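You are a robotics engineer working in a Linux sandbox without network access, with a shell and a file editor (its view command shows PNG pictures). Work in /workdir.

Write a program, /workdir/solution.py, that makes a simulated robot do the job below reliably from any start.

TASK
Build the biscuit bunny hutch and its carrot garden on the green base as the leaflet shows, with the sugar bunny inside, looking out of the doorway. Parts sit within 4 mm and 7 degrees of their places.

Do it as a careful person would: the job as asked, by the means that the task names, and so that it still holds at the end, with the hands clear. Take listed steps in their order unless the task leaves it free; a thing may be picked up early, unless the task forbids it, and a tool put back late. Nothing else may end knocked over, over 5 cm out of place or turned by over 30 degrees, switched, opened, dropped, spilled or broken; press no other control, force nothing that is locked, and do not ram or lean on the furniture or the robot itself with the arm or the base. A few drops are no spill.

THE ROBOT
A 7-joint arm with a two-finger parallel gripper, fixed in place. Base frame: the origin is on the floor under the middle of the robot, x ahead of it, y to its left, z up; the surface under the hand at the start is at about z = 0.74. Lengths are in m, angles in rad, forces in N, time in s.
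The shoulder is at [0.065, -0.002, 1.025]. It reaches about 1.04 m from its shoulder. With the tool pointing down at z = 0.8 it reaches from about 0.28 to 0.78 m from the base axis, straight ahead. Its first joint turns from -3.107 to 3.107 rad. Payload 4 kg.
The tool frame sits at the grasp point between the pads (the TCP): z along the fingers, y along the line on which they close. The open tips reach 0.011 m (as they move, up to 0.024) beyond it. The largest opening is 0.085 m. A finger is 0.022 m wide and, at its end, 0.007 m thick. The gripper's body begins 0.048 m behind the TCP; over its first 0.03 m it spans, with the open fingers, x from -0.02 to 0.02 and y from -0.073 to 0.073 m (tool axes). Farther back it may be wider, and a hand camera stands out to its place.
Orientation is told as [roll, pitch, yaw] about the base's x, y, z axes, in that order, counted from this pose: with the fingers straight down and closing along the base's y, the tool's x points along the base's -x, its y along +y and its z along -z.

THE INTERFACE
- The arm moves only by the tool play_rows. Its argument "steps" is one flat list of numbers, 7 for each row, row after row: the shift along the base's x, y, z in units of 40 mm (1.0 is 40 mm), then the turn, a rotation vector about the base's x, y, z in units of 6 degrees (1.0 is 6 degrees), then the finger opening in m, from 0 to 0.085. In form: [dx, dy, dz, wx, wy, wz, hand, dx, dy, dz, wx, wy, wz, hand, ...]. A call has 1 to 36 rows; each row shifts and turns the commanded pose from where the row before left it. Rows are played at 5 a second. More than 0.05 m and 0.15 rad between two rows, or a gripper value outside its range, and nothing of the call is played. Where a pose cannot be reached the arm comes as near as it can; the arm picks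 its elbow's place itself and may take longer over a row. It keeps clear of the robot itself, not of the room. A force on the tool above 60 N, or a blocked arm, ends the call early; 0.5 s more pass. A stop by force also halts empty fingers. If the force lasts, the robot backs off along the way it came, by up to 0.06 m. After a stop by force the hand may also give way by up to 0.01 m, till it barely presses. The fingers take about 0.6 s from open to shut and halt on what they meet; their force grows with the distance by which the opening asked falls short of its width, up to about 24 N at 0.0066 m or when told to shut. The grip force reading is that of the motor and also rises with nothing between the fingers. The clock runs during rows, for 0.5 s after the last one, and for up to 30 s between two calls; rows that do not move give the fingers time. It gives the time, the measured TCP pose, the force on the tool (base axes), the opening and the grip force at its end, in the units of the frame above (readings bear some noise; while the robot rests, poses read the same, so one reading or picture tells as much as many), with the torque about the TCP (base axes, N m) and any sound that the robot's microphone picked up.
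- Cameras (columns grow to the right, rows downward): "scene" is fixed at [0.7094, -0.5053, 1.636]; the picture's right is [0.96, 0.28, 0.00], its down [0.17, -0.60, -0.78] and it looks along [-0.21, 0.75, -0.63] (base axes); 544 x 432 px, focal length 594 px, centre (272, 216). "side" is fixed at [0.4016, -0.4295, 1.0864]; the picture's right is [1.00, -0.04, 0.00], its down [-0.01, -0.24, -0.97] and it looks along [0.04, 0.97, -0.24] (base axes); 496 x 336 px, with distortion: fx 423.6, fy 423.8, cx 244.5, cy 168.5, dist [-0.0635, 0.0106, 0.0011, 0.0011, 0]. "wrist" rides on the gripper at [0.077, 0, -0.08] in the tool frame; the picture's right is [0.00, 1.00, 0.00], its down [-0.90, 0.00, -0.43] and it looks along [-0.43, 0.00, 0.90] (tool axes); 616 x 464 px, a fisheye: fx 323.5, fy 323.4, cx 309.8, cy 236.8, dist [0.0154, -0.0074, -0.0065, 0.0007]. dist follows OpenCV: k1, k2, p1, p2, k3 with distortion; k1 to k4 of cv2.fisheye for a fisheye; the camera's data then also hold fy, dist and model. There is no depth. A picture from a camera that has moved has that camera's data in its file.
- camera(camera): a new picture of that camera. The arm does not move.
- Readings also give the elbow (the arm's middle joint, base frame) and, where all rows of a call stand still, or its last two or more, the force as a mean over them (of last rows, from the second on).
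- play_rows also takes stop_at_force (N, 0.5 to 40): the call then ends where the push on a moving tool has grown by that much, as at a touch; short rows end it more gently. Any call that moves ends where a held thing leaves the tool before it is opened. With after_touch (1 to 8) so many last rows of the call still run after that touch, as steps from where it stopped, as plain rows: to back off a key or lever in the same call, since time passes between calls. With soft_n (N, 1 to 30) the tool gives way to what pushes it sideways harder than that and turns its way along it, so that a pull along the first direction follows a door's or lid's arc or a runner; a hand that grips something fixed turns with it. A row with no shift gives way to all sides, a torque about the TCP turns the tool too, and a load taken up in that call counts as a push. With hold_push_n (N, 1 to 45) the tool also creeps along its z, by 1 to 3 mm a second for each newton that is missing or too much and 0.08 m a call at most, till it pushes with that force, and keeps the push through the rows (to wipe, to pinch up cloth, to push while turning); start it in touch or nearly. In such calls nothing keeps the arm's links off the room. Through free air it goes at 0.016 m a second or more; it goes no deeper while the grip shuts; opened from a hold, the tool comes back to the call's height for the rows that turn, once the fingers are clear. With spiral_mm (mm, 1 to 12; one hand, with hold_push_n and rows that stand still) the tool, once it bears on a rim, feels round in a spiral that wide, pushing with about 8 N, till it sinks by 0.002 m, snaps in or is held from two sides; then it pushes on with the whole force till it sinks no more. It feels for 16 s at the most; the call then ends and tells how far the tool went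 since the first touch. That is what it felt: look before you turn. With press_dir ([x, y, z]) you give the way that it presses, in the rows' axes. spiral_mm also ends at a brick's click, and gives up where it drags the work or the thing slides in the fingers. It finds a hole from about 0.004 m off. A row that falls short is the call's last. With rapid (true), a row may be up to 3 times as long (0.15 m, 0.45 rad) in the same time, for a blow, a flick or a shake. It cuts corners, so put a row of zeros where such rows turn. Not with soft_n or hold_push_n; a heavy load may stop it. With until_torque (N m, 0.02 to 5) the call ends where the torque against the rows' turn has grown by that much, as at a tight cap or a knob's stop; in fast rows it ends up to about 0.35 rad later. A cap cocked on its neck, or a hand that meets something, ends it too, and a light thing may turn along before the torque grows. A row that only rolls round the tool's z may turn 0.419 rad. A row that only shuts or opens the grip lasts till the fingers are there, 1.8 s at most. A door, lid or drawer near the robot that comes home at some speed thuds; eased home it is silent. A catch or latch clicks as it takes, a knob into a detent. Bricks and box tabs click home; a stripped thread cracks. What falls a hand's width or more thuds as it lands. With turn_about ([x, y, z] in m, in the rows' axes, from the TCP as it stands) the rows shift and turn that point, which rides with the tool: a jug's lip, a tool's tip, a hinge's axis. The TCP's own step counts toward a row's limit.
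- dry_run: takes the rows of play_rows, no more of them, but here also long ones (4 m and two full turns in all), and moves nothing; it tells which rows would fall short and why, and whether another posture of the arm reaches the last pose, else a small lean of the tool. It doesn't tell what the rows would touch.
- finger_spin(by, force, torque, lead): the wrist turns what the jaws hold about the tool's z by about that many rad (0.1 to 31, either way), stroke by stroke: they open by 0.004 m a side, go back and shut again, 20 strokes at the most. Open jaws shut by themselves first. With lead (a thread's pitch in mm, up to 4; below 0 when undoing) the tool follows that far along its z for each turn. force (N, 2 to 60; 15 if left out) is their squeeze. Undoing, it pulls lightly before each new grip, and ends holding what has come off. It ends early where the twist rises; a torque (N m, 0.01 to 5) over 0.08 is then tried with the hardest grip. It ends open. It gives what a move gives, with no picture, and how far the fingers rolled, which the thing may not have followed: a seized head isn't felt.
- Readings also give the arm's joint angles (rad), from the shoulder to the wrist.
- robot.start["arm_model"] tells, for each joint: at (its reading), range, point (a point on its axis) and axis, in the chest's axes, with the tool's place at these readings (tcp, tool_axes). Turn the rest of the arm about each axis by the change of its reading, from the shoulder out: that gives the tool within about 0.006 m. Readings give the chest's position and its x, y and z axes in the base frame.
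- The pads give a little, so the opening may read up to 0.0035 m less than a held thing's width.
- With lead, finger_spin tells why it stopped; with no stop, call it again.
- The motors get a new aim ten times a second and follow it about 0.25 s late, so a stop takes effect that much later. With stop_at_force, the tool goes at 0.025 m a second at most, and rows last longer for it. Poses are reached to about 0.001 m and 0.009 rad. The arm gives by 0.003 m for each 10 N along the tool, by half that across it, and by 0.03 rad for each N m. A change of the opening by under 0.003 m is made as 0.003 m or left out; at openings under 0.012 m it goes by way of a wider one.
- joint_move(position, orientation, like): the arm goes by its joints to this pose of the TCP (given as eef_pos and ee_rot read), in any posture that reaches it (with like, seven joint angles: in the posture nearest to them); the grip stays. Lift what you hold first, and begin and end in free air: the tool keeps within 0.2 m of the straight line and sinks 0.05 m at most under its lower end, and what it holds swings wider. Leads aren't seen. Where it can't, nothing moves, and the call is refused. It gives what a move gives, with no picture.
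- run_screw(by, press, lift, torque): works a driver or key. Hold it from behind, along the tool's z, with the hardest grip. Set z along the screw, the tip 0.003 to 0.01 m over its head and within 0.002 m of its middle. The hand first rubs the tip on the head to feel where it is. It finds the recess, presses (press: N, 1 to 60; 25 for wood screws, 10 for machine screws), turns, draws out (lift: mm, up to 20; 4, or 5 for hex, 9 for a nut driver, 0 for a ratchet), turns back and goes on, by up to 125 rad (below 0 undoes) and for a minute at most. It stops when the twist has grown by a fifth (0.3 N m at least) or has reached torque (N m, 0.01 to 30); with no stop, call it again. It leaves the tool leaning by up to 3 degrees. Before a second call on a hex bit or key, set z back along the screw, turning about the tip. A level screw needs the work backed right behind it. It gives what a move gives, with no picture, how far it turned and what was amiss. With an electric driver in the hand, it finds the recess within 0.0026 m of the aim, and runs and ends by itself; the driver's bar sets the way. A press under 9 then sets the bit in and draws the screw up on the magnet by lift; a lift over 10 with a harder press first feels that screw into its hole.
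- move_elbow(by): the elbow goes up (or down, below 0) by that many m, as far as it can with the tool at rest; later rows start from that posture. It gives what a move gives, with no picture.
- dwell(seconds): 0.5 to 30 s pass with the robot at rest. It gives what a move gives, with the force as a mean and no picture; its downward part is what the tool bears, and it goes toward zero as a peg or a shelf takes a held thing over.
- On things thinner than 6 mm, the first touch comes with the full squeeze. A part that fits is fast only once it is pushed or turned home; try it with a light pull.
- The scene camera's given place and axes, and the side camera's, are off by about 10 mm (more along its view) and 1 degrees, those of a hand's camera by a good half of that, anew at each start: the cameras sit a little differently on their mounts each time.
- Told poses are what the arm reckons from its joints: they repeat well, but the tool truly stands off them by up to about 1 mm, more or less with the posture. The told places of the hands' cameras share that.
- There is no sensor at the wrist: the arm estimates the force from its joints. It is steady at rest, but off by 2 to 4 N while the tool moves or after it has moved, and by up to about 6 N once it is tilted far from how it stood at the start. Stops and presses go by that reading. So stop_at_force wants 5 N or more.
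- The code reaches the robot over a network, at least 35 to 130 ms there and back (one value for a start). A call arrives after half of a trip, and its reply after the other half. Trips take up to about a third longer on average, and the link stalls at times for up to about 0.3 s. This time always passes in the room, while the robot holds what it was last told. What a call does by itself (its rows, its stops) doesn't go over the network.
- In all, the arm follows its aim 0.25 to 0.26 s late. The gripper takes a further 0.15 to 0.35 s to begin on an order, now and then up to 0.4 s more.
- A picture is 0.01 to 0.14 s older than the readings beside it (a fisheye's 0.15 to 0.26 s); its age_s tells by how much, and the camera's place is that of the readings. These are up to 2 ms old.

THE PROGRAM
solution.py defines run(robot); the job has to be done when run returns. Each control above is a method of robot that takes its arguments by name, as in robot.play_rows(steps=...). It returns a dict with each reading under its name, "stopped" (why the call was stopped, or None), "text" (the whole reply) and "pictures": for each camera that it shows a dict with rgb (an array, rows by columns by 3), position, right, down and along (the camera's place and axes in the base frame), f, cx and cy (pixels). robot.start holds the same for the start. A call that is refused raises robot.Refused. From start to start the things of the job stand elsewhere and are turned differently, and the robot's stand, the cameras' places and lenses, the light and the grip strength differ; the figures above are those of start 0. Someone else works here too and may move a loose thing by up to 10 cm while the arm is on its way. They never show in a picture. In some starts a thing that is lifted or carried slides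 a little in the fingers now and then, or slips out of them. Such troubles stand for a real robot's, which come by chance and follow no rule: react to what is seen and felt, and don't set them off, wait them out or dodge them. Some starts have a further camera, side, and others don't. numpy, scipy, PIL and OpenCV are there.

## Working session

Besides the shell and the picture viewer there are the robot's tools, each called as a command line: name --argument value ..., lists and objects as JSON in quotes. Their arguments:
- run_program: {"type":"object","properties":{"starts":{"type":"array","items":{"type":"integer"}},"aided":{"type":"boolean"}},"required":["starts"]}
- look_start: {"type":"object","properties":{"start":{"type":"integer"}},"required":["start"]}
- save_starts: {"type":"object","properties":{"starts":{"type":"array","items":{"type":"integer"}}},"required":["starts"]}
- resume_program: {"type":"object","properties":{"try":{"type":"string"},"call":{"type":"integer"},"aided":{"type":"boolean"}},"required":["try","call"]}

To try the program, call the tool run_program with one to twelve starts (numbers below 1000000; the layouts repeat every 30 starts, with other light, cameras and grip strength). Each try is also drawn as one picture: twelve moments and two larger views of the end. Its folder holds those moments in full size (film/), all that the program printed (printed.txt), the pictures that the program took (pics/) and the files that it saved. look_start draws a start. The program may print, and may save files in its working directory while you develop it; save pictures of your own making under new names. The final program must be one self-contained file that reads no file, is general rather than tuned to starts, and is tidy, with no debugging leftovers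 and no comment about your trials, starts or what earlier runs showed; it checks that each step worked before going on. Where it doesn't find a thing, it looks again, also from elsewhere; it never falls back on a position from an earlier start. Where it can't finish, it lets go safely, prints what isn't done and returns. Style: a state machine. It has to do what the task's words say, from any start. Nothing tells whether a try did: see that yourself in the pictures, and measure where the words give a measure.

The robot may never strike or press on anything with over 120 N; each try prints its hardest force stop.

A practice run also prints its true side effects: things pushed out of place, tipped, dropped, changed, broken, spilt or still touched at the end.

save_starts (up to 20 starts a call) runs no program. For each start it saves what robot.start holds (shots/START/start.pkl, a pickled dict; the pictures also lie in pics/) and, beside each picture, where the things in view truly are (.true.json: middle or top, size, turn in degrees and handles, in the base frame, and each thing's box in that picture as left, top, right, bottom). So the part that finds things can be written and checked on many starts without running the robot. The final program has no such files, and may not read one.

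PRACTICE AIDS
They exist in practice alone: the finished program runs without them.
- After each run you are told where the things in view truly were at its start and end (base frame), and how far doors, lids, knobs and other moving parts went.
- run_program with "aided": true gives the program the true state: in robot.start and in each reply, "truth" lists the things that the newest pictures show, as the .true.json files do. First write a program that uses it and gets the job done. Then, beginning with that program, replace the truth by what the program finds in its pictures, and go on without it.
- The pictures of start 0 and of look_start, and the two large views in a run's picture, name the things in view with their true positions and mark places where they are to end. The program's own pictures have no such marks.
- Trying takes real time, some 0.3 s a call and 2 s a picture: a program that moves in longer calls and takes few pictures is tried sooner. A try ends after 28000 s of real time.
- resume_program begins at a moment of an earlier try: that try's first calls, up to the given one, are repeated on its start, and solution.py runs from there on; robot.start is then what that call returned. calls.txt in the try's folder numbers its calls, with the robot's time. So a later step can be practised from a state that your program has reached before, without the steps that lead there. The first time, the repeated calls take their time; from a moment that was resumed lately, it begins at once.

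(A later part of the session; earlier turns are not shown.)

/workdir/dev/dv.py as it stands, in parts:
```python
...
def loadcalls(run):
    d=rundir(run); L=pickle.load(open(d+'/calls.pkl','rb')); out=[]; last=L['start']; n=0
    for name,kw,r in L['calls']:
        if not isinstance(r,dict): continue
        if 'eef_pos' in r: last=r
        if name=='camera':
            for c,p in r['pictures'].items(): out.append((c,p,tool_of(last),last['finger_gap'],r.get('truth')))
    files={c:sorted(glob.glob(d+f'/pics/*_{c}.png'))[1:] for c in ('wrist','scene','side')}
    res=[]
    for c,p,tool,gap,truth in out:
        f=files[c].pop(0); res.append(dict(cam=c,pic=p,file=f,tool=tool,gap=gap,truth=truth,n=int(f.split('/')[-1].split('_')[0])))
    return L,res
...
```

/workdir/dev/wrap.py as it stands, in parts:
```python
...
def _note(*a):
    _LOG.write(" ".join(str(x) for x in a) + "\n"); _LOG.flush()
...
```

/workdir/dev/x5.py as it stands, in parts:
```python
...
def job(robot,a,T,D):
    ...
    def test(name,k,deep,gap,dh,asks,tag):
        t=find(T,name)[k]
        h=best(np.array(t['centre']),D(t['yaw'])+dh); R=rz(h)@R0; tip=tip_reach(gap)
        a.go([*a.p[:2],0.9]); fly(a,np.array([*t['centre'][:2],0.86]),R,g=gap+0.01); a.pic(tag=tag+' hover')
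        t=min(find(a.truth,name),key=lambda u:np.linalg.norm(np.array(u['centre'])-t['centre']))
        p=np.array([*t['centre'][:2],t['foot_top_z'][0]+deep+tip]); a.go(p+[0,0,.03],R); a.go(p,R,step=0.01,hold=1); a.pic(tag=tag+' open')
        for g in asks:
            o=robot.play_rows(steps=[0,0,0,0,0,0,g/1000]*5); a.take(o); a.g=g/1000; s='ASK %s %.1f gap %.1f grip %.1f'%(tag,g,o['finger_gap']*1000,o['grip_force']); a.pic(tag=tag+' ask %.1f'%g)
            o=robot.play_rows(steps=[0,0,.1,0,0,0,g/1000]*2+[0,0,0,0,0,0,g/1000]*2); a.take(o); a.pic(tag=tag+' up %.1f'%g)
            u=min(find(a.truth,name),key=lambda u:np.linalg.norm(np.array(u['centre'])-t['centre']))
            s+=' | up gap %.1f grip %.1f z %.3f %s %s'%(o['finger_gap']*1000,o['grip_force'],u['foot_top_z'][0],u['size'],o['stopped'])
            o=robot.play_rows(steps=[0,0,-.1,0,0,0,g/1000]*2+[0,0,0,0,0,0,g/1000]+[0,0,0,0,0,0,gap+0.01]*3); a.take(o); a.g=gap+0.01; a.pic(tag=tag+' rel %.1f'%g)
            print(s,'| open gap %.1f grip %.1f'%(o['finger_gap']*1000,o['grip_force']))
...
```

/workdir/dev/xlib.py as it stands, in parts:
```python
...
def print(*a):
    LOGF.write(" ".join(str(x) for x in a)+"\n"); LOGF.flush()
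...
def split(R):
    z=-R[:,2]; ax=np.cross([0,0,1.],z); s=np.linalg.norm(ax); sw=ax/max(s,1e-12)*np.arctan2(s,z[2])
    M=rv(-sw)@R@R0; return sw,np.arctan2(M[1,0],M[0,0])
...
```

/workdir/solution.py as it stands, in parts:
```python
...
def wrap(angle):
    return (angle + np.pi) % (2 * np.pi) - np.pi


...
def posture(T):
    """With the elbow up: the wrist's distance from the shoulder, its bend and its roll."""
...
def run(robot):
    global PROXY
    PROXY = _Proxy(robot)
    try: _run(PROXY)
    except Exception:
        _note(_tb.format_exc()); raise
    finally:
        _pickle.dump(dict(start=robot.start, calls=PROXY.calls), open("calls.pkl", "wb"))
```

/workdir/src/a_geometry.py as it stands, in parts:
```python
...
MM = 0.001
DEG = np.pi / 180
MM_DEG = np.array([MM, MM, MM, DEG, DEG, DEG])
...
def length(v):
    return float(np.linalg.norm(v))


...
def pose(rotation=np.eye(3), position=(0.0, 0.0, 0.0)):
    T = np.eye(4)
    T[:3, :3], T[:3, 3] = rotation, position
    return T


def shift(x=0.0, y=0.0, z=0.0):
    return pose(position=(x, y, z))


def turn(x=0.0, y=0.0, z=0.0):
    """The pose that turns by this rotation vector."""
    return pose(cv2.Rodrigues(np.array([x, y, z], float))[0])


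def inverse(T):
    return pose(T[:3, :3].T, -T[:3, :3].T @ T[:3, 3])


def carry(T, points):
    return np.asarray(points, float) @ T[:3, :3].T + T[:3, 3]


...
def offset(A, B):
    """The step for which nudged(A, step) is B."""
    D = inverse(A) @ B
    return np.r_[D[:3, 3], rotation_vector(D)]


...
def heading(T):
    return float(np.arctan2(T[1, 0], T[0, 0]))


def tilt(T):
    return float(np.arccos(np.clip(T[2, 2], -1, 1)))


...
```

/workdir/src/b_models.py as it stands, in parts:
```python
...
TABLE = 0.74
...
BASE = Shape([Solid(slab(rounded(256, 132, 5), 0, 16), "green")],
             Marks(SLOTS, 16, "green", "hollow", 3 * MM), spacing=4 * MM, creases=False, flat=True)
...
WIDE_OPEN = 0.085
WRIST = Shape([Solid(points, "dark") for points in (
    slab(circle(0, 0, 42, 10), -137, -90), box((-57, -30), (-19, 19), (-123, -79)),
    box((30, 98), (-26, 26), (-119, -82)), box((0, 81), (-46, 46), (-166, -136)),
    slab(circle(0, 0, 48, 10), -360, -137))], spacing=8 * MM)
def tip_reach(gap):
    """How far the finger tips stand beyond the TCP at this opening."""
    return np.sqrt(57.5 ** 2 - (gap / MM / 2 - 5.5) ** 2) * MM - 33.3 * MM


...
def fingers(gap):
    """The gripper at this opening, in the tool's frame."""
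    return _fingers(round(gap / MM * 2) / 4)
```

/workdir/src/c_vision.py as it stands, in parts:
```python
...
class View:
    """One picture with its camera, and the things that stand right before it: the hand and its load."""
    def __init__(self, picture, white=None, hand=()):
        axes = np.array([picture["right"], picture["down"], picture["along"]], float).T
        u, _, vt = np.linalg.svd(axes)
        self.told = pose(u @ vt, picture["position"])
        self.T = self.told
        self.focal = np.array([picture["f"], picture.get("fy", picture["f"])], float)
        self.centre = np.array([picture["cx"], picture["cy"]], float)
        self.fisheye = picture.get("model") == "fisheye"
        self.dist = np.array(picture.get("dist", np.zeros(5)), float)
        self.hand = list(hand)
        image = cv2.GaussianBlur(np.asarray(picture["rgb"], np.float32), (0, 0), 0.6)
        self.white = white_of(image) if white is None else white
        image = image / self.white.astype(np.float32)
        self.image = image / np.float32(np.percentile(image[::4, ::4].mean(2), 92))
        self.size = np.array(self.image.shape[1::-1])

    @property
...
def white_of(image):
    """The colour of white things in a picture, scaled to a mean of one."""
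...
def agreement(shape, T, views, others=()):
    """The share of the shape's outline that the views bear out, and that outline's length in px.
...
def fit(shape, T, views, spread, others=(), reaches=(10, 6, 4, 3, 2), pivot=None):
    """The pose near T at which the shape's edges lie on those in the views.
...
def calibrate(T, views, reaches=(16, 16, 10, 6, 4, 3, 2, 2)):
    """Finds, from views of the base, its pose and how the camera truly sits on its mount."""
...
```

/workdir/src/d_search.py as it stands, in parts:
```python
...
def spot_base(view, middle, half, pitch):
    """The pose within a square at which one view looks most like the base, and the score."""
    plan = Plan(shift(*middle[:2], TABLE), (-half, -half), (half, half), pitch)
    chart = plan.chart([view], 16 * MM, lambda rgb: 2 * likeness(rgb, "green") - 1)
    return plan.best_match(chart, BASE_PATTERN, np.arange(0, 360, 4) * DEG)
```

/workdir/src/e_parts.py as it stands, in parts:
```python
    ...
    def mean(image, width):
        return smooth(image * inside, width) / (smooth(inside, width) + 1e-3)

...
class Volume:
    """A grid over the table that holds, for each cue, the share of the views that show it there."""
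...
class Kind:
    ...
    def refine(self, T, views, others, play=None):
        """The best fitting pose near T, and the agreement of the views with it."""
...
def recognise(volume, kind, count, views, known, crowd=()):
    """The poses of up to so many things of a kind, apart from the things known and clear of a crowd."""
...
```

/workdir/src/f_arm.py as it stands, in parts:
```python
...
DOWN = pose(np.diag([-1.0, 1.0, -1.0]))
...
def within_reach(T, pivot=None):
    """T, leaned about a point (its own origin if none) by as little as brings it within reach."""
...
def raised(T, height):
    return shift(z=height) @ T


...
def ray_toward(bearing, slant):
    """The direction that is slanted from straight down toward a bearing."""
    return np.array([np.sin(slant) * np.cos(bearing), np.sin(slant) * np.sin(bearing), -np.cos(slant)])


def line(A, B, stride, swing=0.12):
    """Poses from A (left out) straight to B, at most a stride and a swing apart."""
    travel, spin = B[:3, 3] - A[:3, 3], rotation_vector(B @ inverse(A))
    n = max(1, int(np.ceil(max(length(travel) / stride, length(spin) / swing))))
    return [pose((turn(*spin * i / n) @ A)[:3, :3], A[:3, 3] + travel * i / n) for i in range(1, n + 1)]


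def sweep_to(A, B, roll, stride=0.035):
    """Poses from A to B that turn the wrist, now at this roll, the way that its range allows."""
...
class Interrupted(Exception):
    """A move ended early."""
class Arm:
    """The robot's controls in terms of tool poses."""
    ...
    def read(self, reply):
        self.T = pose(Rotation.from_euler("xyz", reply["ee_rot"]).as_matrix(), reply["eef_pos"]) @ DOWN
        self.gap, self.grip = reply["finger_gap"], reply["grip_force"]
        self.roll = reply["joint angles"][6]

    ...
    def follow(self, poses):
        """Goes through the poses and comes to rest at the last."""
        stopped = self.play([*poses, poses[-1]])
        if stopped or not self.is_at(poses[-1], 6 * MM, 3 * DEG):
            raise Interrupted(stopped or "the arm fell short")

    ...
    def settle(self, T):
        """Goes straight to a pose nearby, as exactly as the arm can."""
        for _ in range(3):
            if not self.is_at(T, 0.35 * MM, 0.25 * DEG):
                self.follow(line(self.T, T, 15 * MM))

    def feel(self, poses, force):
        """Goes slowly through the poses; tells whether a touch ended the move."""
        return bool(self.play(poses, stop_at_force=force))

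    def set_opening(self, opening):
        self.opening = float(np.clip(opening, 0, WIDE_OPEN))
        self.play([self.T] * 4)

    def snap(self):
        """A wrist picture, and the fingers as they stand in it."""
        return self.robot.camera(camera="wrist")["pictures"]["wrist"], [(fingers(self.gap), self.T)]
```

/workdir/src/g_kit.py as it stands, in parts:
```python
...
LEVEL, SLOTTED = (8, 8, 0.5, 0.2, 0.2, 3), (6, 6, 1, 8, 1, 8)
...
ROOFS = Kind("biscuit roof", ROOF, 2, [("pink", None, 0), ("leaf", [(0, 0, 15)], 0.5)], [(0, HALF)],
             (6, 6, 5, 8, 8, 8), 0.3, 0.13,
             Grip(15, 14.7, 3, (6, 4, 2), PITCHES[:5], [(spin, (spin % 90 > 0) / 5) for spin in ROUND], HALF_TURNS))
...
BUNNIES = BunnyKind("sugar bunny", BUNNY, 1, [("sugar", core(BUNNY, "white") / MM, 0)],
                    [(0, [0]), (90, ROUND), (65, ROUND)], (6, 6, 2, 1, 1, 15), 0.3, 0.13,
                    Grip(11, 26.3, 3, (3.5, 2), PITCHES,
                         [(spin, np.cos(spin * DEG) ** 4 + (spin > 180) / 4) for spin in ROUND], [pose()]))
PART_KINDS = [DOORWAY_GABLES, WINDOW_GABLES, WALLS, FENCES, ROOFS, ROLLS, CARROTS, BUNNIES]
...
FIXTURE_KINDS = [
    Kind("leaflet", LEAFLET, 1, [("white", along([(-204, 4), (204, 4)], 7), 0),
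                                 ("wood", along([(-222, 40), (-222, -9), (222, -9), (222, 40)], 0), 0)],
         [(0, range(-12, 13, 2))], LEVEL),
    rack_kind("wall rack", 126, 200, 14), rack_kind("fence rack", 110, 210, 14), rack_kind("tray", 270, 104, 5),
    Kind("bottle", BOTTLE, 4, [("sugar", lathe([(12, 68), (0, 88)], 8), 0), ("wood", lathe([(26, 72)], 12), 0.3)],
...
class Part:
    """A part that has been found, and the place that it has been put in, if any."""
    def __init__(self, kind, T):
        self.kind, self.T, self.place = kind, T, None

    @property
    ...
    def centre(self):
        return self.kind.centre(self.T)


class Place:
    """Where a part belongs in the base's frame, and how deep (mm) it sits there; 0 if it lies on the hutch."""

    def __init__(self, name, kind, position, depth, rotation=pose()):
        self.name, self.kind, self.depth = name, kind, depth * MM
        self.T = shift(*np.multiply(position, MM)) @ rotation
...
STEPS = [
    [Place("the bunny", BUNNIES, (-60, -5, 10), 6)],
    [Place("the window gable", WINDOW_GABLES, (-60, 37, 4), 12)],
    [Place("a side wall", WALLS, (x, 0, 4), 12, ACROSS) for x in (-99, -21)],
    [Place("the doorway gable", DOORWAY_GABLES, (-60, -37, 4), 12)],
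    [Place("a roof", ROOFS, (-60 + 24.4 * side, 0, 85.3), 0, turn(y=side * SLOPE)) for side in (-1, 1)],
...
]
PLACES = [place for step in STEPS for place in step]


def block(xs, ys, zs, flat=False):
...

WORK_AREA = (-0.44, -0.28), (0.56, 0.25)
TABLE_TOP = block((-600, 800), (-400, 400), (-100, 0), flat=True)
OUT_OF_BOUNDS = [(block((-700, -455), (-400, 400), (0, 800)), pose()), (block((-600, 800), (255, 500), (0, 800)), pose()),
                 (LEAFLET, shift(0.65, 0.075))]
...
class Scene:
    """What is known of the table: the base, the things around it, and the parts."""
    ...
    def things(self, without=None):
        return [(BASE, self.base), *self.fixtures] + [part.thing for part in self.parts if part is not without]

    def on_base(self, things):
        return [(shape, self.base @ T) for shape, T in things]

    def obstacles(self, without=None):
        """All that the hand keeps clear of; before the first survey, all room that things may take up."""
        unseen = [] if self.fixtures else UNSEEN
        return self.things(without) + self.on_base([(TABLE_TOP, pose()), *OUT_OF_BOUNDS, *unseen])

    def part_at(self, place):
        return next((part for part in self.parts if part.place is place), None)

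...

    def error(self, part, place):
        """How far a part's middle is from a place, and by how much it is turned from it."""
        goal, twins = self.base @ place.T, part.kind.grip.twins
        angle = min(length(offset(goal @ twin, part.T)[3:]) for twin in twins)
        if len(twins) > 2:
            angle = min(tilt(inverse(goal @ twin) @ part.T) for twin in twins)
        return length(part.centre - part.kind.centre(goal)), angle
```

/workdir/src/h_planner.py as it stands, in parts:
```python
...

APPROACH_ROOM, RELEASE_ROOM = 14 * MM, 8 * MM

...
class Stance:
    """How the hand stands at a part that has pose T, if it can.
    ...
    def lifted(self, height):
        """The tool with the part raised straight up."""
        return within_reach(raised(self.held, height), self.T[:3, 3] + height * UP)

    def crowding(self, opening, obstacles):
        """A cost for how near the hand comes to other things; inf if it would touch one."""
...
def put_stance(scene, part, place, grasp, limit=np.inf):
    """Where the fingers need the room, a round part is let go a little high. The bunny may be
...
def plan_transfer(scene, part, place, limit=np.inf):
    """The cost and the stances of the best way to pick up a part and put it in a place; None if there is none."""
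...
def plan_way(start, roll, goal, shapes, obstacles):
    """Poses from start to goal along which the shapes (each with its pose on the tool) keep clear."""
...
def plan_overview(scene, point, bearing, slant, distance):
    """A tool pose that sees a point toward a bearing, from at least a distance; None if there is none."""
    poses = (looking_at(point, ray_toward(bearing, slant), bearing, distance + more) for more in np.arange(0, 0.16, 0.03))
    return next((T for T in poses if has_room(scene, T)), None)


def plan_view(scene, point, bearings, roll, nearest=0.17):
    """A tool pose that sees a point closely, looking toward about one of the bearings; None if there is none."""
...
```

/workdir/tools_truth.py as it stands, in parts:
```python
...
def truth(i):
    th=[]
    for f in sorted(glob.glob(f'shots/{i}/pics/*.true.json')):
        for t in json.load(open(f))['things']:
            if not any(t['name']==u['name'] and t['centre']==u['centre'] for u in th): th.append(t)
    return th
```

```bash
cd /workdir && cat > src/i_job.py <<'E'


# ---------------------------------------------------------------------------------------------
# The job
# ---------------------------------------------------------------------------------------------

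# The points of the table (mm from the base) that a survey looks at, with the camera's bearing, slant and distance
OVERVIEWS = [(40, -60, 0, 25, 330), (-160, -70, 0, 25, 330), (-20, 0, 0, 10, 200), (300, -70, 0, 25, 330),
             (320, -40, -90, 15, 330), (120, -150, -90, 20, 330), (30, 0, -90, 0, 220), (-200, -120, -90, 15, 330),
             (-230, -70, 180, 25, 330), (0, 0, 180, 35, 220), (0, -100, 180, 25, 330), (270, -70, 180, 25, 330)]
WALL_RACK_SPOT = (-0.235, -0.03, 0.04)
IN_HAND = (2, 0.4, 3, 0.5, 5, 0.5) * MM_DEG
BASE_DRIFT = (1, 1, 0.2, 0.05, 0.05, 0.3) * MM_DEG
IN_PLACE = (2, 2, 1.5, 5, 5, 4) * MM_DEG
NEAR_ENOUGH, TRUE_ENOUGH = 3.2 * MM, 5.5 * DEG
TOUCH = 7
PATIENCE = 24


class Job:
    """The state machine. Each state is a method that does its work and returns the next state."""

    def __init__(self, robot):
        self.robot, self.arm = robot, Arm(robot)
        self.scene = self.white = self.mount = None
        self.part = self.place = self.stance = self.grasp = None
        self.setbacks = self.misses = 0
        self.reviewed = False

    def run(self):
        state = self.find_base
        while state is not None:
            _state(self, state)  #DEV
            try:
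                state = state()
            except (Interrupted, self.robot.Refused) as trouble:
                state = self.setback(trouble, self.recover)

    def setback(self, reason, state):
        """Counts something that went wrong, and passes on to a state while patience lasts."""
        _note("   SETBACK", str(reason)[:120])  #DEV
        self.setbacks += 1
        if self.setbacks <= PATIENCE:
            return state
        return self.give_up if self.setbacks <= PATIENCE + 3 else self.report

    # ---- Moving and looking

    def go(self, goal, opening=None):
        """Goes to a pose by a clear way. The fingers narrow before they set out, and widen once there."""
        arm = self.arm
        if opening is not None and opening < arm.opening:
            arm.set_opening(opening)
        shapes = [(fingers(max(arm.opening, arm.gap)), pose()), (WRIST, pose())]
        if self.grasp is not None:
            shapes.append((self.part.kind.shape, inverse(self.grasp)))
        way = plan_way(arm.T, arm.roll, goal, shapes, self.scene.obstacles(self.load))
        if way is None:
            raise Interrupted("there is no clear way")
        arm.follow(way)
        if opening is not None and opening > arm.opening:
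            arm.set_opening(opening)

    @property
    def load(self):
        """The part in the fingers, if any."""
        return None if self.grasp is None else self.part

    def look(self):
        """A view from where the hand is. It also follows a held part as it slides in the fingers."""
        picture, hand = self.arm.snap()
        view = View(picture, self.white, hand)
        if self.mount is not None:
            view.T = view.told @ self.mount
        if self.load:
            self.follow_slide(view)
            view.hand.append(self.part.thing)
        _seen(self, view)  #DEV
        return view

    def follow_slide(self, view):
        kind, tool = self.part.kind, self.arm.T
        expected = tool @ inverse(self.grasp)
        pads = tool @ shift(z=tip_reach(kind.grip.width) - 5 * MM)
        found = fit(kind.shape, expected, [view], IN_HAND, reaches=(14, 10, 6, 4, 3, 2), pivot=pads)
        before, after = (agreement(kind.shape, T, [view])[0] for T in (expected, found))
        self.part.T = found if after > before + 0.12 else expected
        _note("   hand %.2f %.2f" % (before, after), _r(offset(pads, found @ inverse(expected) @ pads)))  #DEV
        self.grasp = inverse(self.part.T) @ tool

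    def look_from(self, poses):
        """The views from those of the poses that exist."""
        views = []
        for T in poses:
            if T is not None:
                self.go(T, None if self.load else WIDE_OPEN)
                views.append(self.look())
        return views

    def look_closely(self, point, bearings, nearest=0.17):
        """Views of a point, one for each group of bearings that will do."""
        return self.look_from(plan_view(self.scene, point, group, self.arm.roll, nearest) for group in bearings)

    def side_bearings(self, stance):
        across = np.arctan2(*stance.held[1::-1, 1])
        return [(across, across + np.pi)]

    # ---- Finding things

    def find_base(self):
        """Gets a rough place from the fixed camera, or else from above, and makes sure of it from close by."""
        middle = np.array([0.4, 0.1])
        view = View(self.robot.camera(camera="scene")["pictures"]["scene"])
        score, base = spot_base(view, middle, 0.75, 5 * MM)
        if score < 0.2 or self.setbacks % 2:
            bearing = (0.8, 0.1, 1.4, -0.6)[self.setbacks // 2 % 4]
            high = turn(z=bearing) @ shift(0.42, 0, TABLE + 0.42) @ DOWN
            self.arm.follow([within_reach(T) for T in sweep_to(self.arm.T, high, self.arm.roll)])
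            score, base = spot_base(self.look(), middle, 0.75, 5 * MM)
        if score > 0.2:
            self.scene = Scene(base)
            for view in self.look_from(self.overviews(OVERVIEWS[:1])):
                score, base = spot_base(view, base[:3, 3], 0.25, 3 * MM)
                if score > 0.3:
                    self.scene = Scene(base)
                    return self.survey
        return self.setback("the base is not to be seen", self.find_base)

    def overviews(self, spots):
        """Poses that look at spots of the table; each setback shifts them a little, for a fresh look."""
        base, aside = self.scene.base, 0.02 * min(self.setbacks, 1) * ray_toward(2.4 * self.setbacks, np.pi / 2)
        return [plan_overview(self.scene, carry(base, (u * MM, v * MM, 16 * MM)) + aside, heading(base) + bearing * DEG,
                              slant * DEG, distance * MM) for u, v, bearing, slant, distance in spots]

    def survey(self):
        """Looks over the whole table and finds all that is on it."""
        scene = self.scene
        views = self.look_from(self.overviews(OVERVIEWS))
        views += self.look_closely(carry(scene.base, WALL_RACK_SPOT), [(heading(scene.base) + np.pi / 2,)], 0.26)
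        if self.mount is None:
            self.white = np.median([view.white for view in views], 0)
            for view in views:
                view.balance(self.white)
            scene.base, self.mount = calibrate(scene.base, views)
        else:
            scene.find_base_again(views)
        scene.take_stock(views, self.load)
        _stock(self)  #DEV
        return self.carry_over if self.load else self.choose

    def choose(self):
        """Picks the next place in the leaflet's order, and the part for it."""
        scene = self.scene
        step = next((step for step in STEPS if not all(map(scene.part_at, step))), None)
        if step is None or (step is ROOF_STEP and not any(map(scene.part_at, step))):
            if not self.reviewed:
                return self.review
            if step is None:
                return self.leave
        parts = [part for part in scene.parts if part.kind is step[0].kind and part.place is None]
        if not parts:
            return self.setback(f"no {step[0].kind.name} is to be seen", self.survey)
        best, limit = None, np.inf
        for (rank, place), part in itertools.product(enumerate(step), parts):
            bias = rank / 2 - 5 * part.is_askew
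            plan = scene.part_at(place) is None and plan_transfer(scene, part, place, limit - bias)
            if plan:
                best, limit = (part, place, plan[1]), plan[0] + bias
        self.part, self.place, self.stance = best or (parts[0], next(p for p in step if not scene.part_at(p)), None)
        return self.locate

    def locate(self):
        """Looks at the part from close by, from all round if it has to be seen in full."""
        part, scene = self.part, self.scene
        if part.kind is BUNNIES or part.is_askew or self.stance is None:
            bearings = [(heading(scene.base) + angle * DEG,) for angle in (90, -30, 210)]
        else:
            bearings = self.side_bearings(self.stance)
        part.views = self.look_closely(part.centre, bearings)
        if not scene.confirm(part):
            return self.setback(f"the {part.kind.name} is not where it was", self.survey)
        return self.approach

    def approach(self):
        """Brings the fingers over the part and looks at it once more."""
        part, scene = self.part, self.scene
        plan = plan_transfer(scene, part, self.place)
        if plan is None:
            return self.setback(f"the {part.kind.name} cannot be taken", self.survey)
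        self.stance = plan[1]
        _plan(plan)  #DEV
        self.go(self.stance.clear, self.stance.opening)
        part.views.append(self.look())
        if not scene.confirm(part):
            return self.setback(f"the {part.kind.name} has moved", self.survey)
        self.stance = self.stance.moved_to(part.T)
        if self.stance.crowding(self.stance.opening, scene.obstacles(part)) == np.inf:
            return self.setback("the fingers have no room", self.approach)
        return self.pick

    # ---- Handling parts

    def holds(self):
        return self.arm.opening + 0.6 * MM < self.arm.gap < self.part.kind.grip.width + 3 * MM

    def pick(self):
        arm, stance, grip = self.arm, self.stance, self.part.kind.grip
        arm.settle(stance.clear)
        if arm.feel(line(stance.clear, stance.loose, 6 * MM), TOUCH + 1):
            arm.follow(line(arm.T, stance.clear, 10 * MM))
            return self.setback("the fingers met something", self.locate)
        arm.settle(stance.loose)
        if stance.lean:
            arm.set_opening(grip.width + SLACK)
            arm.settle(stance.held)
        arm.set_opening(grip.width - grip.squeeze)
        _note("   gap %.1f grip %.1f" % (arm.gap / MM, arm.grip))  #DEV
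        if not self.holds():
            self.let_go()
            return self.setback("the fingers did not get the part", self.survey)
        self.grasp, self.part.place, self.misses = stance.grasp, None, 0
        self.look()  #DEV
        arm.follow(line(arm.T, stance.lifted(30 * MM), 5 * MM))
        self.look()  #DEV
        return self.carry_over

    def carry_over(self):
        """Takes the part over its place, and sees how the two stand to each other."""
        scene, part, place = self.scene, self.part, self.place
        self.stance = put_stance(scene, part, place, self.grasp)
        if self.stance is None:
            return self.setback("the part cannot be put in as it is held", self.give_up)
        self.go(self.stance.lifted(place.depth + 20 * MM))
        if not self.holds():
            return self.setback("the part is lost", self.recover)
        if not scene.confirm_base([self.look()], part):
            return self.setback("the base has moved", self.survey)
        self.stance = self.stance.moved_to(scene.goal(place), self.grasp)
        return self.put

    def put(self):
        """Lowers the part by feel, and lets go only if it went all the way in."""
        arm, stance, place = self.arm, self.stance, self.place
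        aside = shift(*1.2 * MM * min(self.misses, 1) * ray_toward(2.4 * self.misses, np.pi / 2))
        entry = aside @ stance.lifted(place.depth + 4 * MM)
        arm.follow(line(arm.T, entry, 6 * MM))
        arm.settle(entry)
        touched = arm.feel(line(entry, aside @ stance.held, 3 * MM), TOUCH)
        short = arm.T[2, 3] - stance.held[2, 3]
        _note("   put", touched, _r(np.r_[arm.T[:3, 3] - stance.held[:3, 3], 0, 0, 0])[:3])  #DEV
        if touched and short > max(place.depth / 2, 2.5 * MM):
            self.misses += 1
            arm.follow(line(arm.T, stance.lifted(place.depth + 20 * MM), 6 * MM))
            return self.setback("the part did not go in", self.carry_over)
        self.look()  #DEV
        self.part.T, self.part.place, self.reviewed = stance.T, place, False
        self.let_go()
        return self.check

    def let_go(self):
        """Opens the fingers and draws them back, the way that they would come."""
        arm, stance = self.arm, self.stance
        here = arm.T @ inverse(stance.held)
        self.grasp = None
        if stance.lean:
            arm.set_opening(stance.kind.grip.width + SLACK)
            arm.settle(here @ stance.loose)
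        arm.set_opening(stance.opening)
        arm.follow(line(arm.T, within_reach(here @ stance.clear), 8 * MM))

    def check(self):
        """Makes sure that the part stands in its place."""
        part, scene = self.part, self.scene
        part.views = [self.look()]
        bearings = [(heading(scene.base) + np.pi / 2,)] if part.kind is BUNNIES else self.side_bearings(self.stance)
        part.views += self.look_closely(part.centre, bearings)
        if not scene.confirm(part, IN_PLACE):
            part.place = None
            return self.setback(f"{self.place.name} is not to be seen in its place", self.survey)
        if not scene.is_in_place(part):
            part.place = None
            return self.setback(f"{self.place.name} is off its place", self.choose)
        return self.choose

    def review(self):
        """Looks all round what has been built, before the roof closes it in and when it is finished."""
        scene = self.scene
        views = self.look_closely(carry(scene.base, (0, 0, 0.05)),
                                  [(heading(scene.base) + angle * DEG,) for angle in (90, 10, 170)], 0.22)
        if not scene.confirm_base(views):
            return self.setback("the base has moved", self.survey)
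        self.reviewed = True
        for part in scene.parts:
            if part.place is not None:
                part.views = views
                scene.confirm(part, IN_PLACE)
                scene.is_in_place(part)
        return self.choose

    # ---- Endings

    def recover(self):
        """After a move that ended early: backs off upward, and takes the job up again."""
        arm = self.arm
        if self.load and not self.holds():
            self.scene.parts.remove(self.part)
            self.grasp = None
        if not self.load and arm.gap > arm.opening + 0.6 * MM:
            arm.set_opening(arm.gap + RELEASE_ROOM)
        arm.feel(line(arm.T, within_reach(raised(arm.T, 0.04)), 5 * MM), 2 * TOUCH)
        if self.mount is None:
            return self.find_base
        return self.carry_over if self.load else self.survey

    def give_up(self):
        return self.leave

    def leave(self):
        """Takes the hand well away from the work."""
        if self.scene is not None:
            self.go(within_reach(shift(*carry(self.scene.base, (0, -0.2, 0.26))) @ turn(z=heading(self.arm.T @ DOWN)) @ DOWN))
        return self.report

    def report(self):
        missing = [place.name for place in PLACES if self.scene is None or self.scene.part_at(place) is None]
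        print("Not in place: " + ", ".join(missing) if missing else "The hutch and its garden are built.")


def run(robot):
    Job(robot).run()
E
python - <<'E'
def sub(f,a,b,n=1):
    s=open(f).read(); assert s.count(a)>=1,(f,a); open(f,'w').write(s.replace(a,b) if n==0 else s.replace(a,b,n))
f='/workdir/src/c_vision.py'
sub(f,'''        image = cv2.GaussianBlur(np.asarray(picture["rgb"], np.float32), (0, 0), 0.6)
        self.white = white_of(image) if white is None else white
        image = image / self.white.astype(np.float32)
        self.image = image / np.float32(np.percentile(image[::4, ::4].mean(2), 92))
        self.size = np.array(self.image.shape[1::-1])
''','''        self.image = cv2.GaussianBlur(np.asarray(picture["rgb"], np.float32), (0, 0), 0.6)
        self.size, self.white = np.array(self.image.shape[1::-1]), np.ones(3)
        self.balance(white_of(self.image) if white is None else white)

    def balance(self, white):
        """Takes out the colour cast that shows in white things, and evens the brightness."""
        image, self.white = self.image * (self.white / white).astype(np.float32), white
        self.image = image / np.float32(np.percentile(image[::4, ::4].mean(2), 92))
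''')
f='/workdir/src/g_kit.py'
sub(f,'''        self.kind, self.T, self.place = kind, T, None
''','''        self.kind, self.T, self.place, self.views = kind, T, None, []
''')
sub(f,'''        return self.kind.centre(self.T)

''','''        return self.kind.centre(self.T)

    @property
    def is_askew(self):
        """Whether it lies or leans, or rests on something else."""
        return abs(tilt(self.T) - tilt(self.kind.rests[0][0])) > (3 if self.kind is ROOFS else 12) * DEG

''')
sub(f,"PLACES = [place for step in STEPS for place in step]\n","PLACES = [place for step in STEPS for place in step]\nROOF_STEP = STEPS[4]\n")
s=open(f).read()
s=s[:s.index("    def error(self, part, place):")]+'''    def is_in_place(self, part):
        """Whether a part is where it was put, well within what the task allows."""
        goal, twins = self.base @ part.place.T, part.kind.grip.twins
        if len(twins) > 2:
            angle = min(tilt(inverse(goal @ twin) @ part.T) for twin in twins)
        else:
            angle = min(length(offset(goal @ twin, part.T)[3:]) for twin in twins)
        _note("   off %s" % part.place.name, _r(np.r_[(part.centre - part.kind.centre(goal)) @ self.base[:3, :3], angle, 0, 0])[:4])  #DEV
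        return length(part.centre - part.kind.centre(goal)) < NEAR_ENOUGH and angle < TRUE_ENOUGH

    def confirm(self, part, play=None):
        """Fits a part to its views; tells whether they, and the last one above all, show it there."""
        others = self.things(part)
        T, share = part.kind.refine(part.T, part.views, others, play)
        last = agreement(part.kind.shape, T, part.views[-1:], others)[0]
        _confirmed(self, part, T, share, last)  #DEV
        if min(share, 1.5 * last) > part.kind.least:
            part.T = T
            return True
        return False

    def move_base(self, base):
        for part in self.parts:
            if part.place is not None:
                part.T = base @ inverse(self.base) @ part.T
        self.base = base

    def confirm_base(self, views, load=None):
        """Fits the base to fresh views; tells whether they show it where it was."""
        others = self.things(load)[1:]
        base = fit(BASE, self.base, views, BASE_DRIFT, others, (6, 4, 3, 2))
        share = agreement(BASE, base, views, others)
        _note("   base %.2f %d" % share, _r(offset(self.base, base)))  #DEV
        if share[0] > 0.2:
            self.move_base(base)
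        return share[0] > 0.2

    def find_base_again(self, views):
        """Follows the base if it has been moved."""
        if not self.confirm_base(views):
            base = max((spot_base(view, self.base[:3, 3], 0.3, 3 * MM) for view in views[:4]), key=lambda found: found[0])[1]
            self.move_base(fit(BASE, base, views, LEVEL * MM_DEG, reaches=(16, 16, 10, 6, 4, 3, 2)))

    def take_stock(self, views, load=None):
        """Finds the fixtures and the loose parts anew."""
        volume = Volume(self.base, *WORK_AREA, views)
        self.fixtures, self.parts = [], [part for part in self.parts if part.place is not None or part is load]
        for kind in FIXTURE_KINDS:
            self.fixtures += [(kind.shape, T) for T in recognise(volume, kind, kind.count, views, self.things(load))]
        for kind in PART_KINDS:
            count = kind.count - sum(part.kind is kind for part in self.parts)
            if count:
                crowd = self.on_base(OUT_OF_BOUNDS)
                self.parts += [Part(kind, T) for T in recognise(volume, kind, count, views, self.things(load), crowd)]
'''
open(f,'w').write(s)
sub(f,"WORK_AREA = ","BASE_DRIFT = (1, 1, 0.2, 0.05, 0.05, 0.3) * MM_DEG\nNEAR_ENOUGH, TRUE_ENOUGH = 3.2 * MM, 5.5 * DEG\nWORK_AREA = ")
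j='/workdir/src/i_job.py'
sub(j,"BASE_DRIFT = (1, 1, 0.2, 0.05, 0.05, 0.3) * MM_DEG\n","")
sub(j,"NEAR_ENOUGH, TRUE_ENOUGH = 3.2 * MM, 5.5 * DEG\n","")
f='/workdir/src/h_planner.py'
sub(f,"APPROACH_ROOM, RELEASE_ROOM = 14 * MM, 8 * MM","APPROACH_ROOM, RELEASE_ROOM, SLACK = 14 * MM, 8 * MM, 4.5 * MM")
E
sed -n 1,75p src/h_planner.py
```

```text
# ---------------------------------------------------------------------------------------------
# Planning: grasps, ways and points of view
# ---------------------------------------------------------------------------------------------

APPROACH_ROOM, RELEASE_ROOM, SLACK = 14 * MM, 8 * MM, 4.5 * MM


def strain(T):
    """A cost for how awkwardly the arm holds a pose."""
    span, bend, roll = posture(T)
    slant = np.pi - tilt(T)
    return (slant / 2 + slant ** 2 + 2 * max(0, abs(roll) - 2.4) + 4 * max(0, 0.25 - abs(bend))
            + 15 * max(0, span - 0.715, 0.35 - span))


class Stance:
    """How the hand stands at a part that has pose T, if it can.

    held: the tool while it holds the part. At the end of the arm's reach it leans about the part's foot.
    loose: the tool with the part free between the fingers; it leans about the finger tips instead.
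    clear: the tool drawn back till the tips are past the part.
    """

    def __init__(self, kind, T, grasp, cost=0.0):
        self.kind, self.T, self.grasp, self.cost = kind, T, grasp, np.inf
        self.held = self.loose = ideal = T @ grasp
        if ideal[2, 2] > -0.5:
            return
        tips = carry(ideal, (0, 0, tip_reach(kind.grip.width)))
        if not reachable(ideal):
            self.held, self.loose = leaned(ideal, T[:3, 3]), leaned(ideal, tips)
            if self.held is None or self.loose is None or not reachable(self.held):
                return
        back = ((tips - carry(T, kind.shape.corners)) @ ideal[:3, 2]).max() + 15 * MM
        self.clear = within_reach(self.loose @ shift(z=-np.clip(back, 45 * MM, 65 * MM)))
        self.lean = length(offset(ideal, self.held)[3:])
        if reachable(self.clear):
            self.cost = cost + strain(self.held) + 9 * self.lean

    def lifted(self, height):
        """The tool with the part raised straight up."""
        return within_reach(raised(self.held, height), self.T[:3, 3] + height * UP)

    def crowding(self, opening, obstacles):
        """A cost for how near the hand comes to other things; inf if it would touch one."""
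        poses = [self.loose, *line(self.loose, self.clear, 25 * MM), self.lifted(20 * MM)]
        ground, others = ([thing for thing in obstacles if thing[0].flat == flat] for flat in (True, False))
        cost = 0.0
        for shape, things, least, ample in ((fingers(opening), ground, 0.7 * MM, 3 * MM),
                                            (fingers(opening), others, 0.7 * MM, 8 * MM),
                                            (WRIST, obstacles + [(self.kind.shape, self.T)], 6 * MM, 20 * MM)):
            gap = clearance([(shape, T) for T in poses], things, ample)
            if gap < least:
                return np.inf
            cost += (1 - gap / ample) ** 2
        return cost


def best_stance(stances, openings, obstacles, limit=np.inf):
    """The cheapest of the stances, with the opening that it takes; None if none is under the limit."""
    best = None
    for stance in sorted(stances, key=lambda stance: stance.cost):
        for rank, opening in enumerate(openings):
            cost = stance.cost + rank / 3
            if cost < limit:
                cost += stance.crowding(opening, obstacles)
                if cost < limit:
                    best, limit, stance.opening, stance.total = stance, cost, opening, cost
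    return best


def pick_stance(scene, part, grasp, limit=np.inf):
    kind, T = part.kind, part.T
```

```bash
cd /workdir && python - <<'E'
def sub(f,a,b,n=1):
    s=open(f).read(); assert s.count(a)>=1,(f,a); open(f,'w').write(s.replace(a,b) if n==0 else s.replace(a,b,n))
f='/workdir/src/h_planner.py'
sub(f,'''    def lifted(self, height):''','''    def corrected(self, move, grasp):
        """The same stance after a small move of the part, and with this grasp."""
        stance = Stance(self.kind, move @ self.T, grasp)
        if stance.cost == np.inf:
            raise Interrupted("the part is out of reach")
        stance.opening = self.opening
        return stance

    def lifted(self, height):''')
j='/workdir/src/i_job.py'
sub(j,'''        part.views.append(self.look())
        if not scene.confirm(part):
            return self.setback(f"the {part.kind.name} has moved", self.survey)
        self.stance = self.stance.moved_to(part.T)
''','''        part.views.append(self.look())
        before = part.T
        if not scene.confirm(part):
            return self.setback(f"the {part.kind.name} has moved", self.survey)
        self.stance = self.stance.corrected(part.T @ inverse(before), self.stance.grasp)
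''')
sub(j,'''        if not scene.confirm_base([self.look()], part):
            return self.setback("the base has moved", self.survey)
        self.stance = self.stance.moved_to(scene.goal(place), self.grasp)
''','''        before = scene.base
        if not scene.confirm_base([self.look()], part):
            return self.setback("the base has moved", self.survey)
        self.stance = self.stance.corrected(scene.base @ inverse(before), self.grasp)
''')
sub(j,'''        self.part.T, self.part.place, self.reviewed = stance.T, place, False
''','''        self.part.T = raised(stance.T, self.scene.goal(place)[2, 3] - stance.T[2, 3])
        self.part.place, self.reviewed = place, False
''')
E
cat > dev/wrap.py <<'E'


import pickle as _pickle, time as _time, traceback as _tb
_run = run
_LOG = open("dev.txt", "w")
_SNAPS = []
np.set_printoptions(linewidth=200, precision=1, suppress=True)
def _note(*a):
    _LOG.write(" ".join(str(x) for x in a) + "\n"); _LOG.flush()
def _r(v): return (np.asarray(v) / MM_DEG).round(1) + 0.0
def _snap(job):
    sc = job.scene
    return dict(call=len(PROXY.calls), state=_state.now, white=job.white, mount=job.mount, tool=job.arm.T, gap=job.arm.gap, grasp=job.grasp,
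                base=sc and sc.base, part=sc and job.part in sc.parts and sc.parts.index(job.part), place=job.place and PLACES.index(job.place) if job.place in PLACES else None,
                parts=sc and [(p.kind.name, p.T, PLACES.index(p.place) if p.place in PLACES else None) for p in sc.parts],
                fixtures=sc and [([k.shape for k in FIXTURE_KINDS].index(s), T) for s, T in sc.fixtures])
def _state(job, state):
    _state.now = state.__name__
    _SNAPS.append(dict(_snap(job), what="state"))
    _note("%s %s [%d] t%.0f cpu%.0f" % (state.__name__, job.part.kind.name if job.part and state.__name__ == "locate" else "", len(PROXY.calls), PROXY.time, _time.process_time()))
def _true(part, T=None):
    T = part.T if T is None else T
    ts = [t for t in PROXY.truth or [] if t["name"] == part.kind.name]
    if not ts: return ""
    c = part.kind.centre(T); t = min(ts, key=lambda t: length(c - t["centre"]))
    half = 360 if part.kind is BUNNIES else 180
    dy = 0 if part.kind is CARROTS else (heading(T) / DEG - t["yaw"] + half / 2) % half - half / 2
    return "err %s y%.0f t%.0f/%d" % (((c - t["centre"]) / MM).round(0) + 0.0, dy, tilt(T) / DEG, t["tilt"])
def _seen(job, view):
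    _SNAPS.append(dict(_snap(job), what="view"))
    if job.load: _note("     held", _true(job.part))
def _plan(plan):
    c, a, b = plan
    _note("   plan %.1f slant %.0f/%.0f lean %.1f/%.1f open %.0f roll %.1f/%.1f" % (c, 180 - tilt(a.held) / DEG, 180 - tilt(b.held) / DEG, a.lean / DEG, b.lean / DEG, a.opening / MM, posture(a.held)[2], posture(b.held)[2]))
def _confirmed(scene, part, T, share, last):
    _note("   fit %s %.2f %.2f" % (part.kind.name[-6:], share, last), _r(offset(part.T, T)), _true(part, T))
def _stock(job):
    sc = job.scene; truth = PROXY.all
    s = "   stock fix %s" % "".join(str(sum(sh is k.shape for sh, _ in sc.fixtures)) for k in FIXTURE_KINDS)
    for k in PART_KINDS:
        ps = [p for p in sc.parts if p.kind is k]; ts = [t for t in truth.get(k.name, [])]
        s += " %s:%s" % (k.name[-4:], ",".join("%.0f" % (min(length(p.centre - t["centre"]) for t in ts) / MM) if ts else "?" for p in ps if p.place is None))
    _note(s)
class _Proxy:
    def __init__(s, robot):
        s.robot, s.start, s.Refused, s.calls = robot, robot.start, robot.Refused, []
        s.truth, s.time, s.all = robot.start.get("truth"), 0, {}
    def __getattr__(s, name):
        def call(**kw):
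            try: reply = getattr(s.robot, name)(**kw)
            except s.robot.Refused as e:
                s.calls.append((name, kw, e.args)); _note("REFUSED", name, e); raise
            slim = dict(reply); slim["pictures"] = {c: {k: v for k, v in p.items() if k != "rgb"} for c, p in (reply.get("pictures") or {}).items()}
            s.calls.append((name, kw, slim)); s.time = reply.get("time", s.time)
            if name == "camera" and reply.get("truth"):
                s.truth = reply["truth"]
                for t in s.truth: s.all.setdefault(t["name"], []).append(t); s.all[t["name"]] = s.all[t["name"]][-60:]
            text = reply.get("text", "")
            if name != "dry_run" and reply.get("stopped") and "stop_at_force" not in kw: _note("     STOP", len(s.calls), reply["stopped"][:140])
            elif name != "dry_run" and reply.get("stopped"): _note("     stop", reply["stopped"][:60])
            for l in text.split("\n"):
                if "sound" in l or "heard" in l: _note("     SOUND", l[:120])
            return reply
        return call
def run(robot):
    global PROXY
    PROXY = _Proxy(robot)
    try: _run(PROXY)
    except Exception:
        _note(_tb.format_exc()); raise
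    finally:
        _pickle.dump(dict(start=robot.start, calls=PROXY.calls, snaps=_SNAPS), open("calls.pkl", "wb"))
E
cat > build.sh <<'E'
#!/bin/sh
cd /workdir
if [ "$1" = final ]; then cat src/[a-y]_*.py | grep -v '#DEV$' > solution.py; else cat src/[a-y]_*.py dev/wrap.py > solution.py; fi
python -c "import ast;ast.parse(open('/workdir/solution.py').read())" && wc -l solution.py
E
chmod +x build.sh; ./build.sh; python -m pyflakes solution.py 2>&1 | head
```

```text
1866 solution.py
python3.13: No module named pyflakes
```

run_program --starts '[4]' --aided true

```text
start 4: the program ran to its end; ended at 1076 s after 625 calls; force stops 0; side effects: none; picture: runs/012_start4/film.png
truly, at the start (base frame, m): garden base middle [0.506, 0.477, 0.748], turned -45.0 degrees; window gable middle [0.346, 0.654, 0.792], turned -54.0 degrees; doorway gable middle [0.306, 0.624, 0.792], turned -54.0 degrees; biscuit wall middle [0.266, 0.595, 0.774], turned -54.0 degrees; biscuit wall middle [0.226, 0.565, 0.774], turned -54.0 degrees; sugar fence middle [0.697, 0.343, 0.763], turned -45.0 degrees; sugar fence middle [0.67, 0.316, 0.763], turned -45.0 degrees; sugar fence middle [0.643, 0.289, 0.763], turned -45.0 degrees; marzipan carrot middle [0.799, 0.345, 0.763], turned -36.0 degrees; marzipan carrot middle [0.569, 0.314, 0.763], turned -5.0 degrees; marzipan carrot middle [0.42, 0.344, 0.768], turned -49.0 degrees; marzipan carrot middle [0.804, 0.243, 0.763], turned -87.0 degrees; biscuit roof middle [0.336, 0.455, 0.757], turned -47.0 degrees; biscuit roof middle [0.394, 0.393, 0.757], turned -47.0 degrees; wafer roll middle [0.36, 0.302, 0.746], turned -144.0 degrees; sugar bunny middle [0.482, 0.214, 0.765], turned 71.0 degrees
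truly, at the end (base frame, m): garden base middle [0.505, 0.477, 0.748], turned -45.0 degrees; window gable middle [0.489, 0.546, 0.792], turned 135.0 degrees; doorway gable middle [0.438, 0.493, 0.792], turned -45.0 degrees; biscuit wall middle [0.49, 0.491, 0.774], turned -135.0 degrees; biscuit wall middle [0.435, 0.546, 0.774], turned -135.0 degrees; sugar fence middle [0.513, 0.398, 0.763], turned 135.0 degrees; sugar fence middle [0.583, 0.397, 0.763], turned -135.0 degrees; sugar fence middle [0.584, 0.469, 0.763], turned -45.0 degrees; marzipan carrot middle [0.547, 0.406, 0.767], turned -5.0 degrees; marzipan carrot middle [0.546, 0.462, 0.767], turned 161.0 degrees; marzipan carrot middle [0.519, 0.435, 0.767], turned 131.0 degrees; marzipan carrot middle [0.575, 0.433, 0.767], turned -162.0 degrees; biscuit roof middle [0.484, 0.497, 0.835], turned 135.0 degrees; biscuit roof middle [0.441, 0.54, 0.835], turned 135.0 degrees; wafer roll middle [0.463, 0.519, 0.849], turned -45.0 degrees; sugar bunny middle [0.458, 0.516, 0.775], turned -43.0 degrees
The hutch and its garden are built.
```

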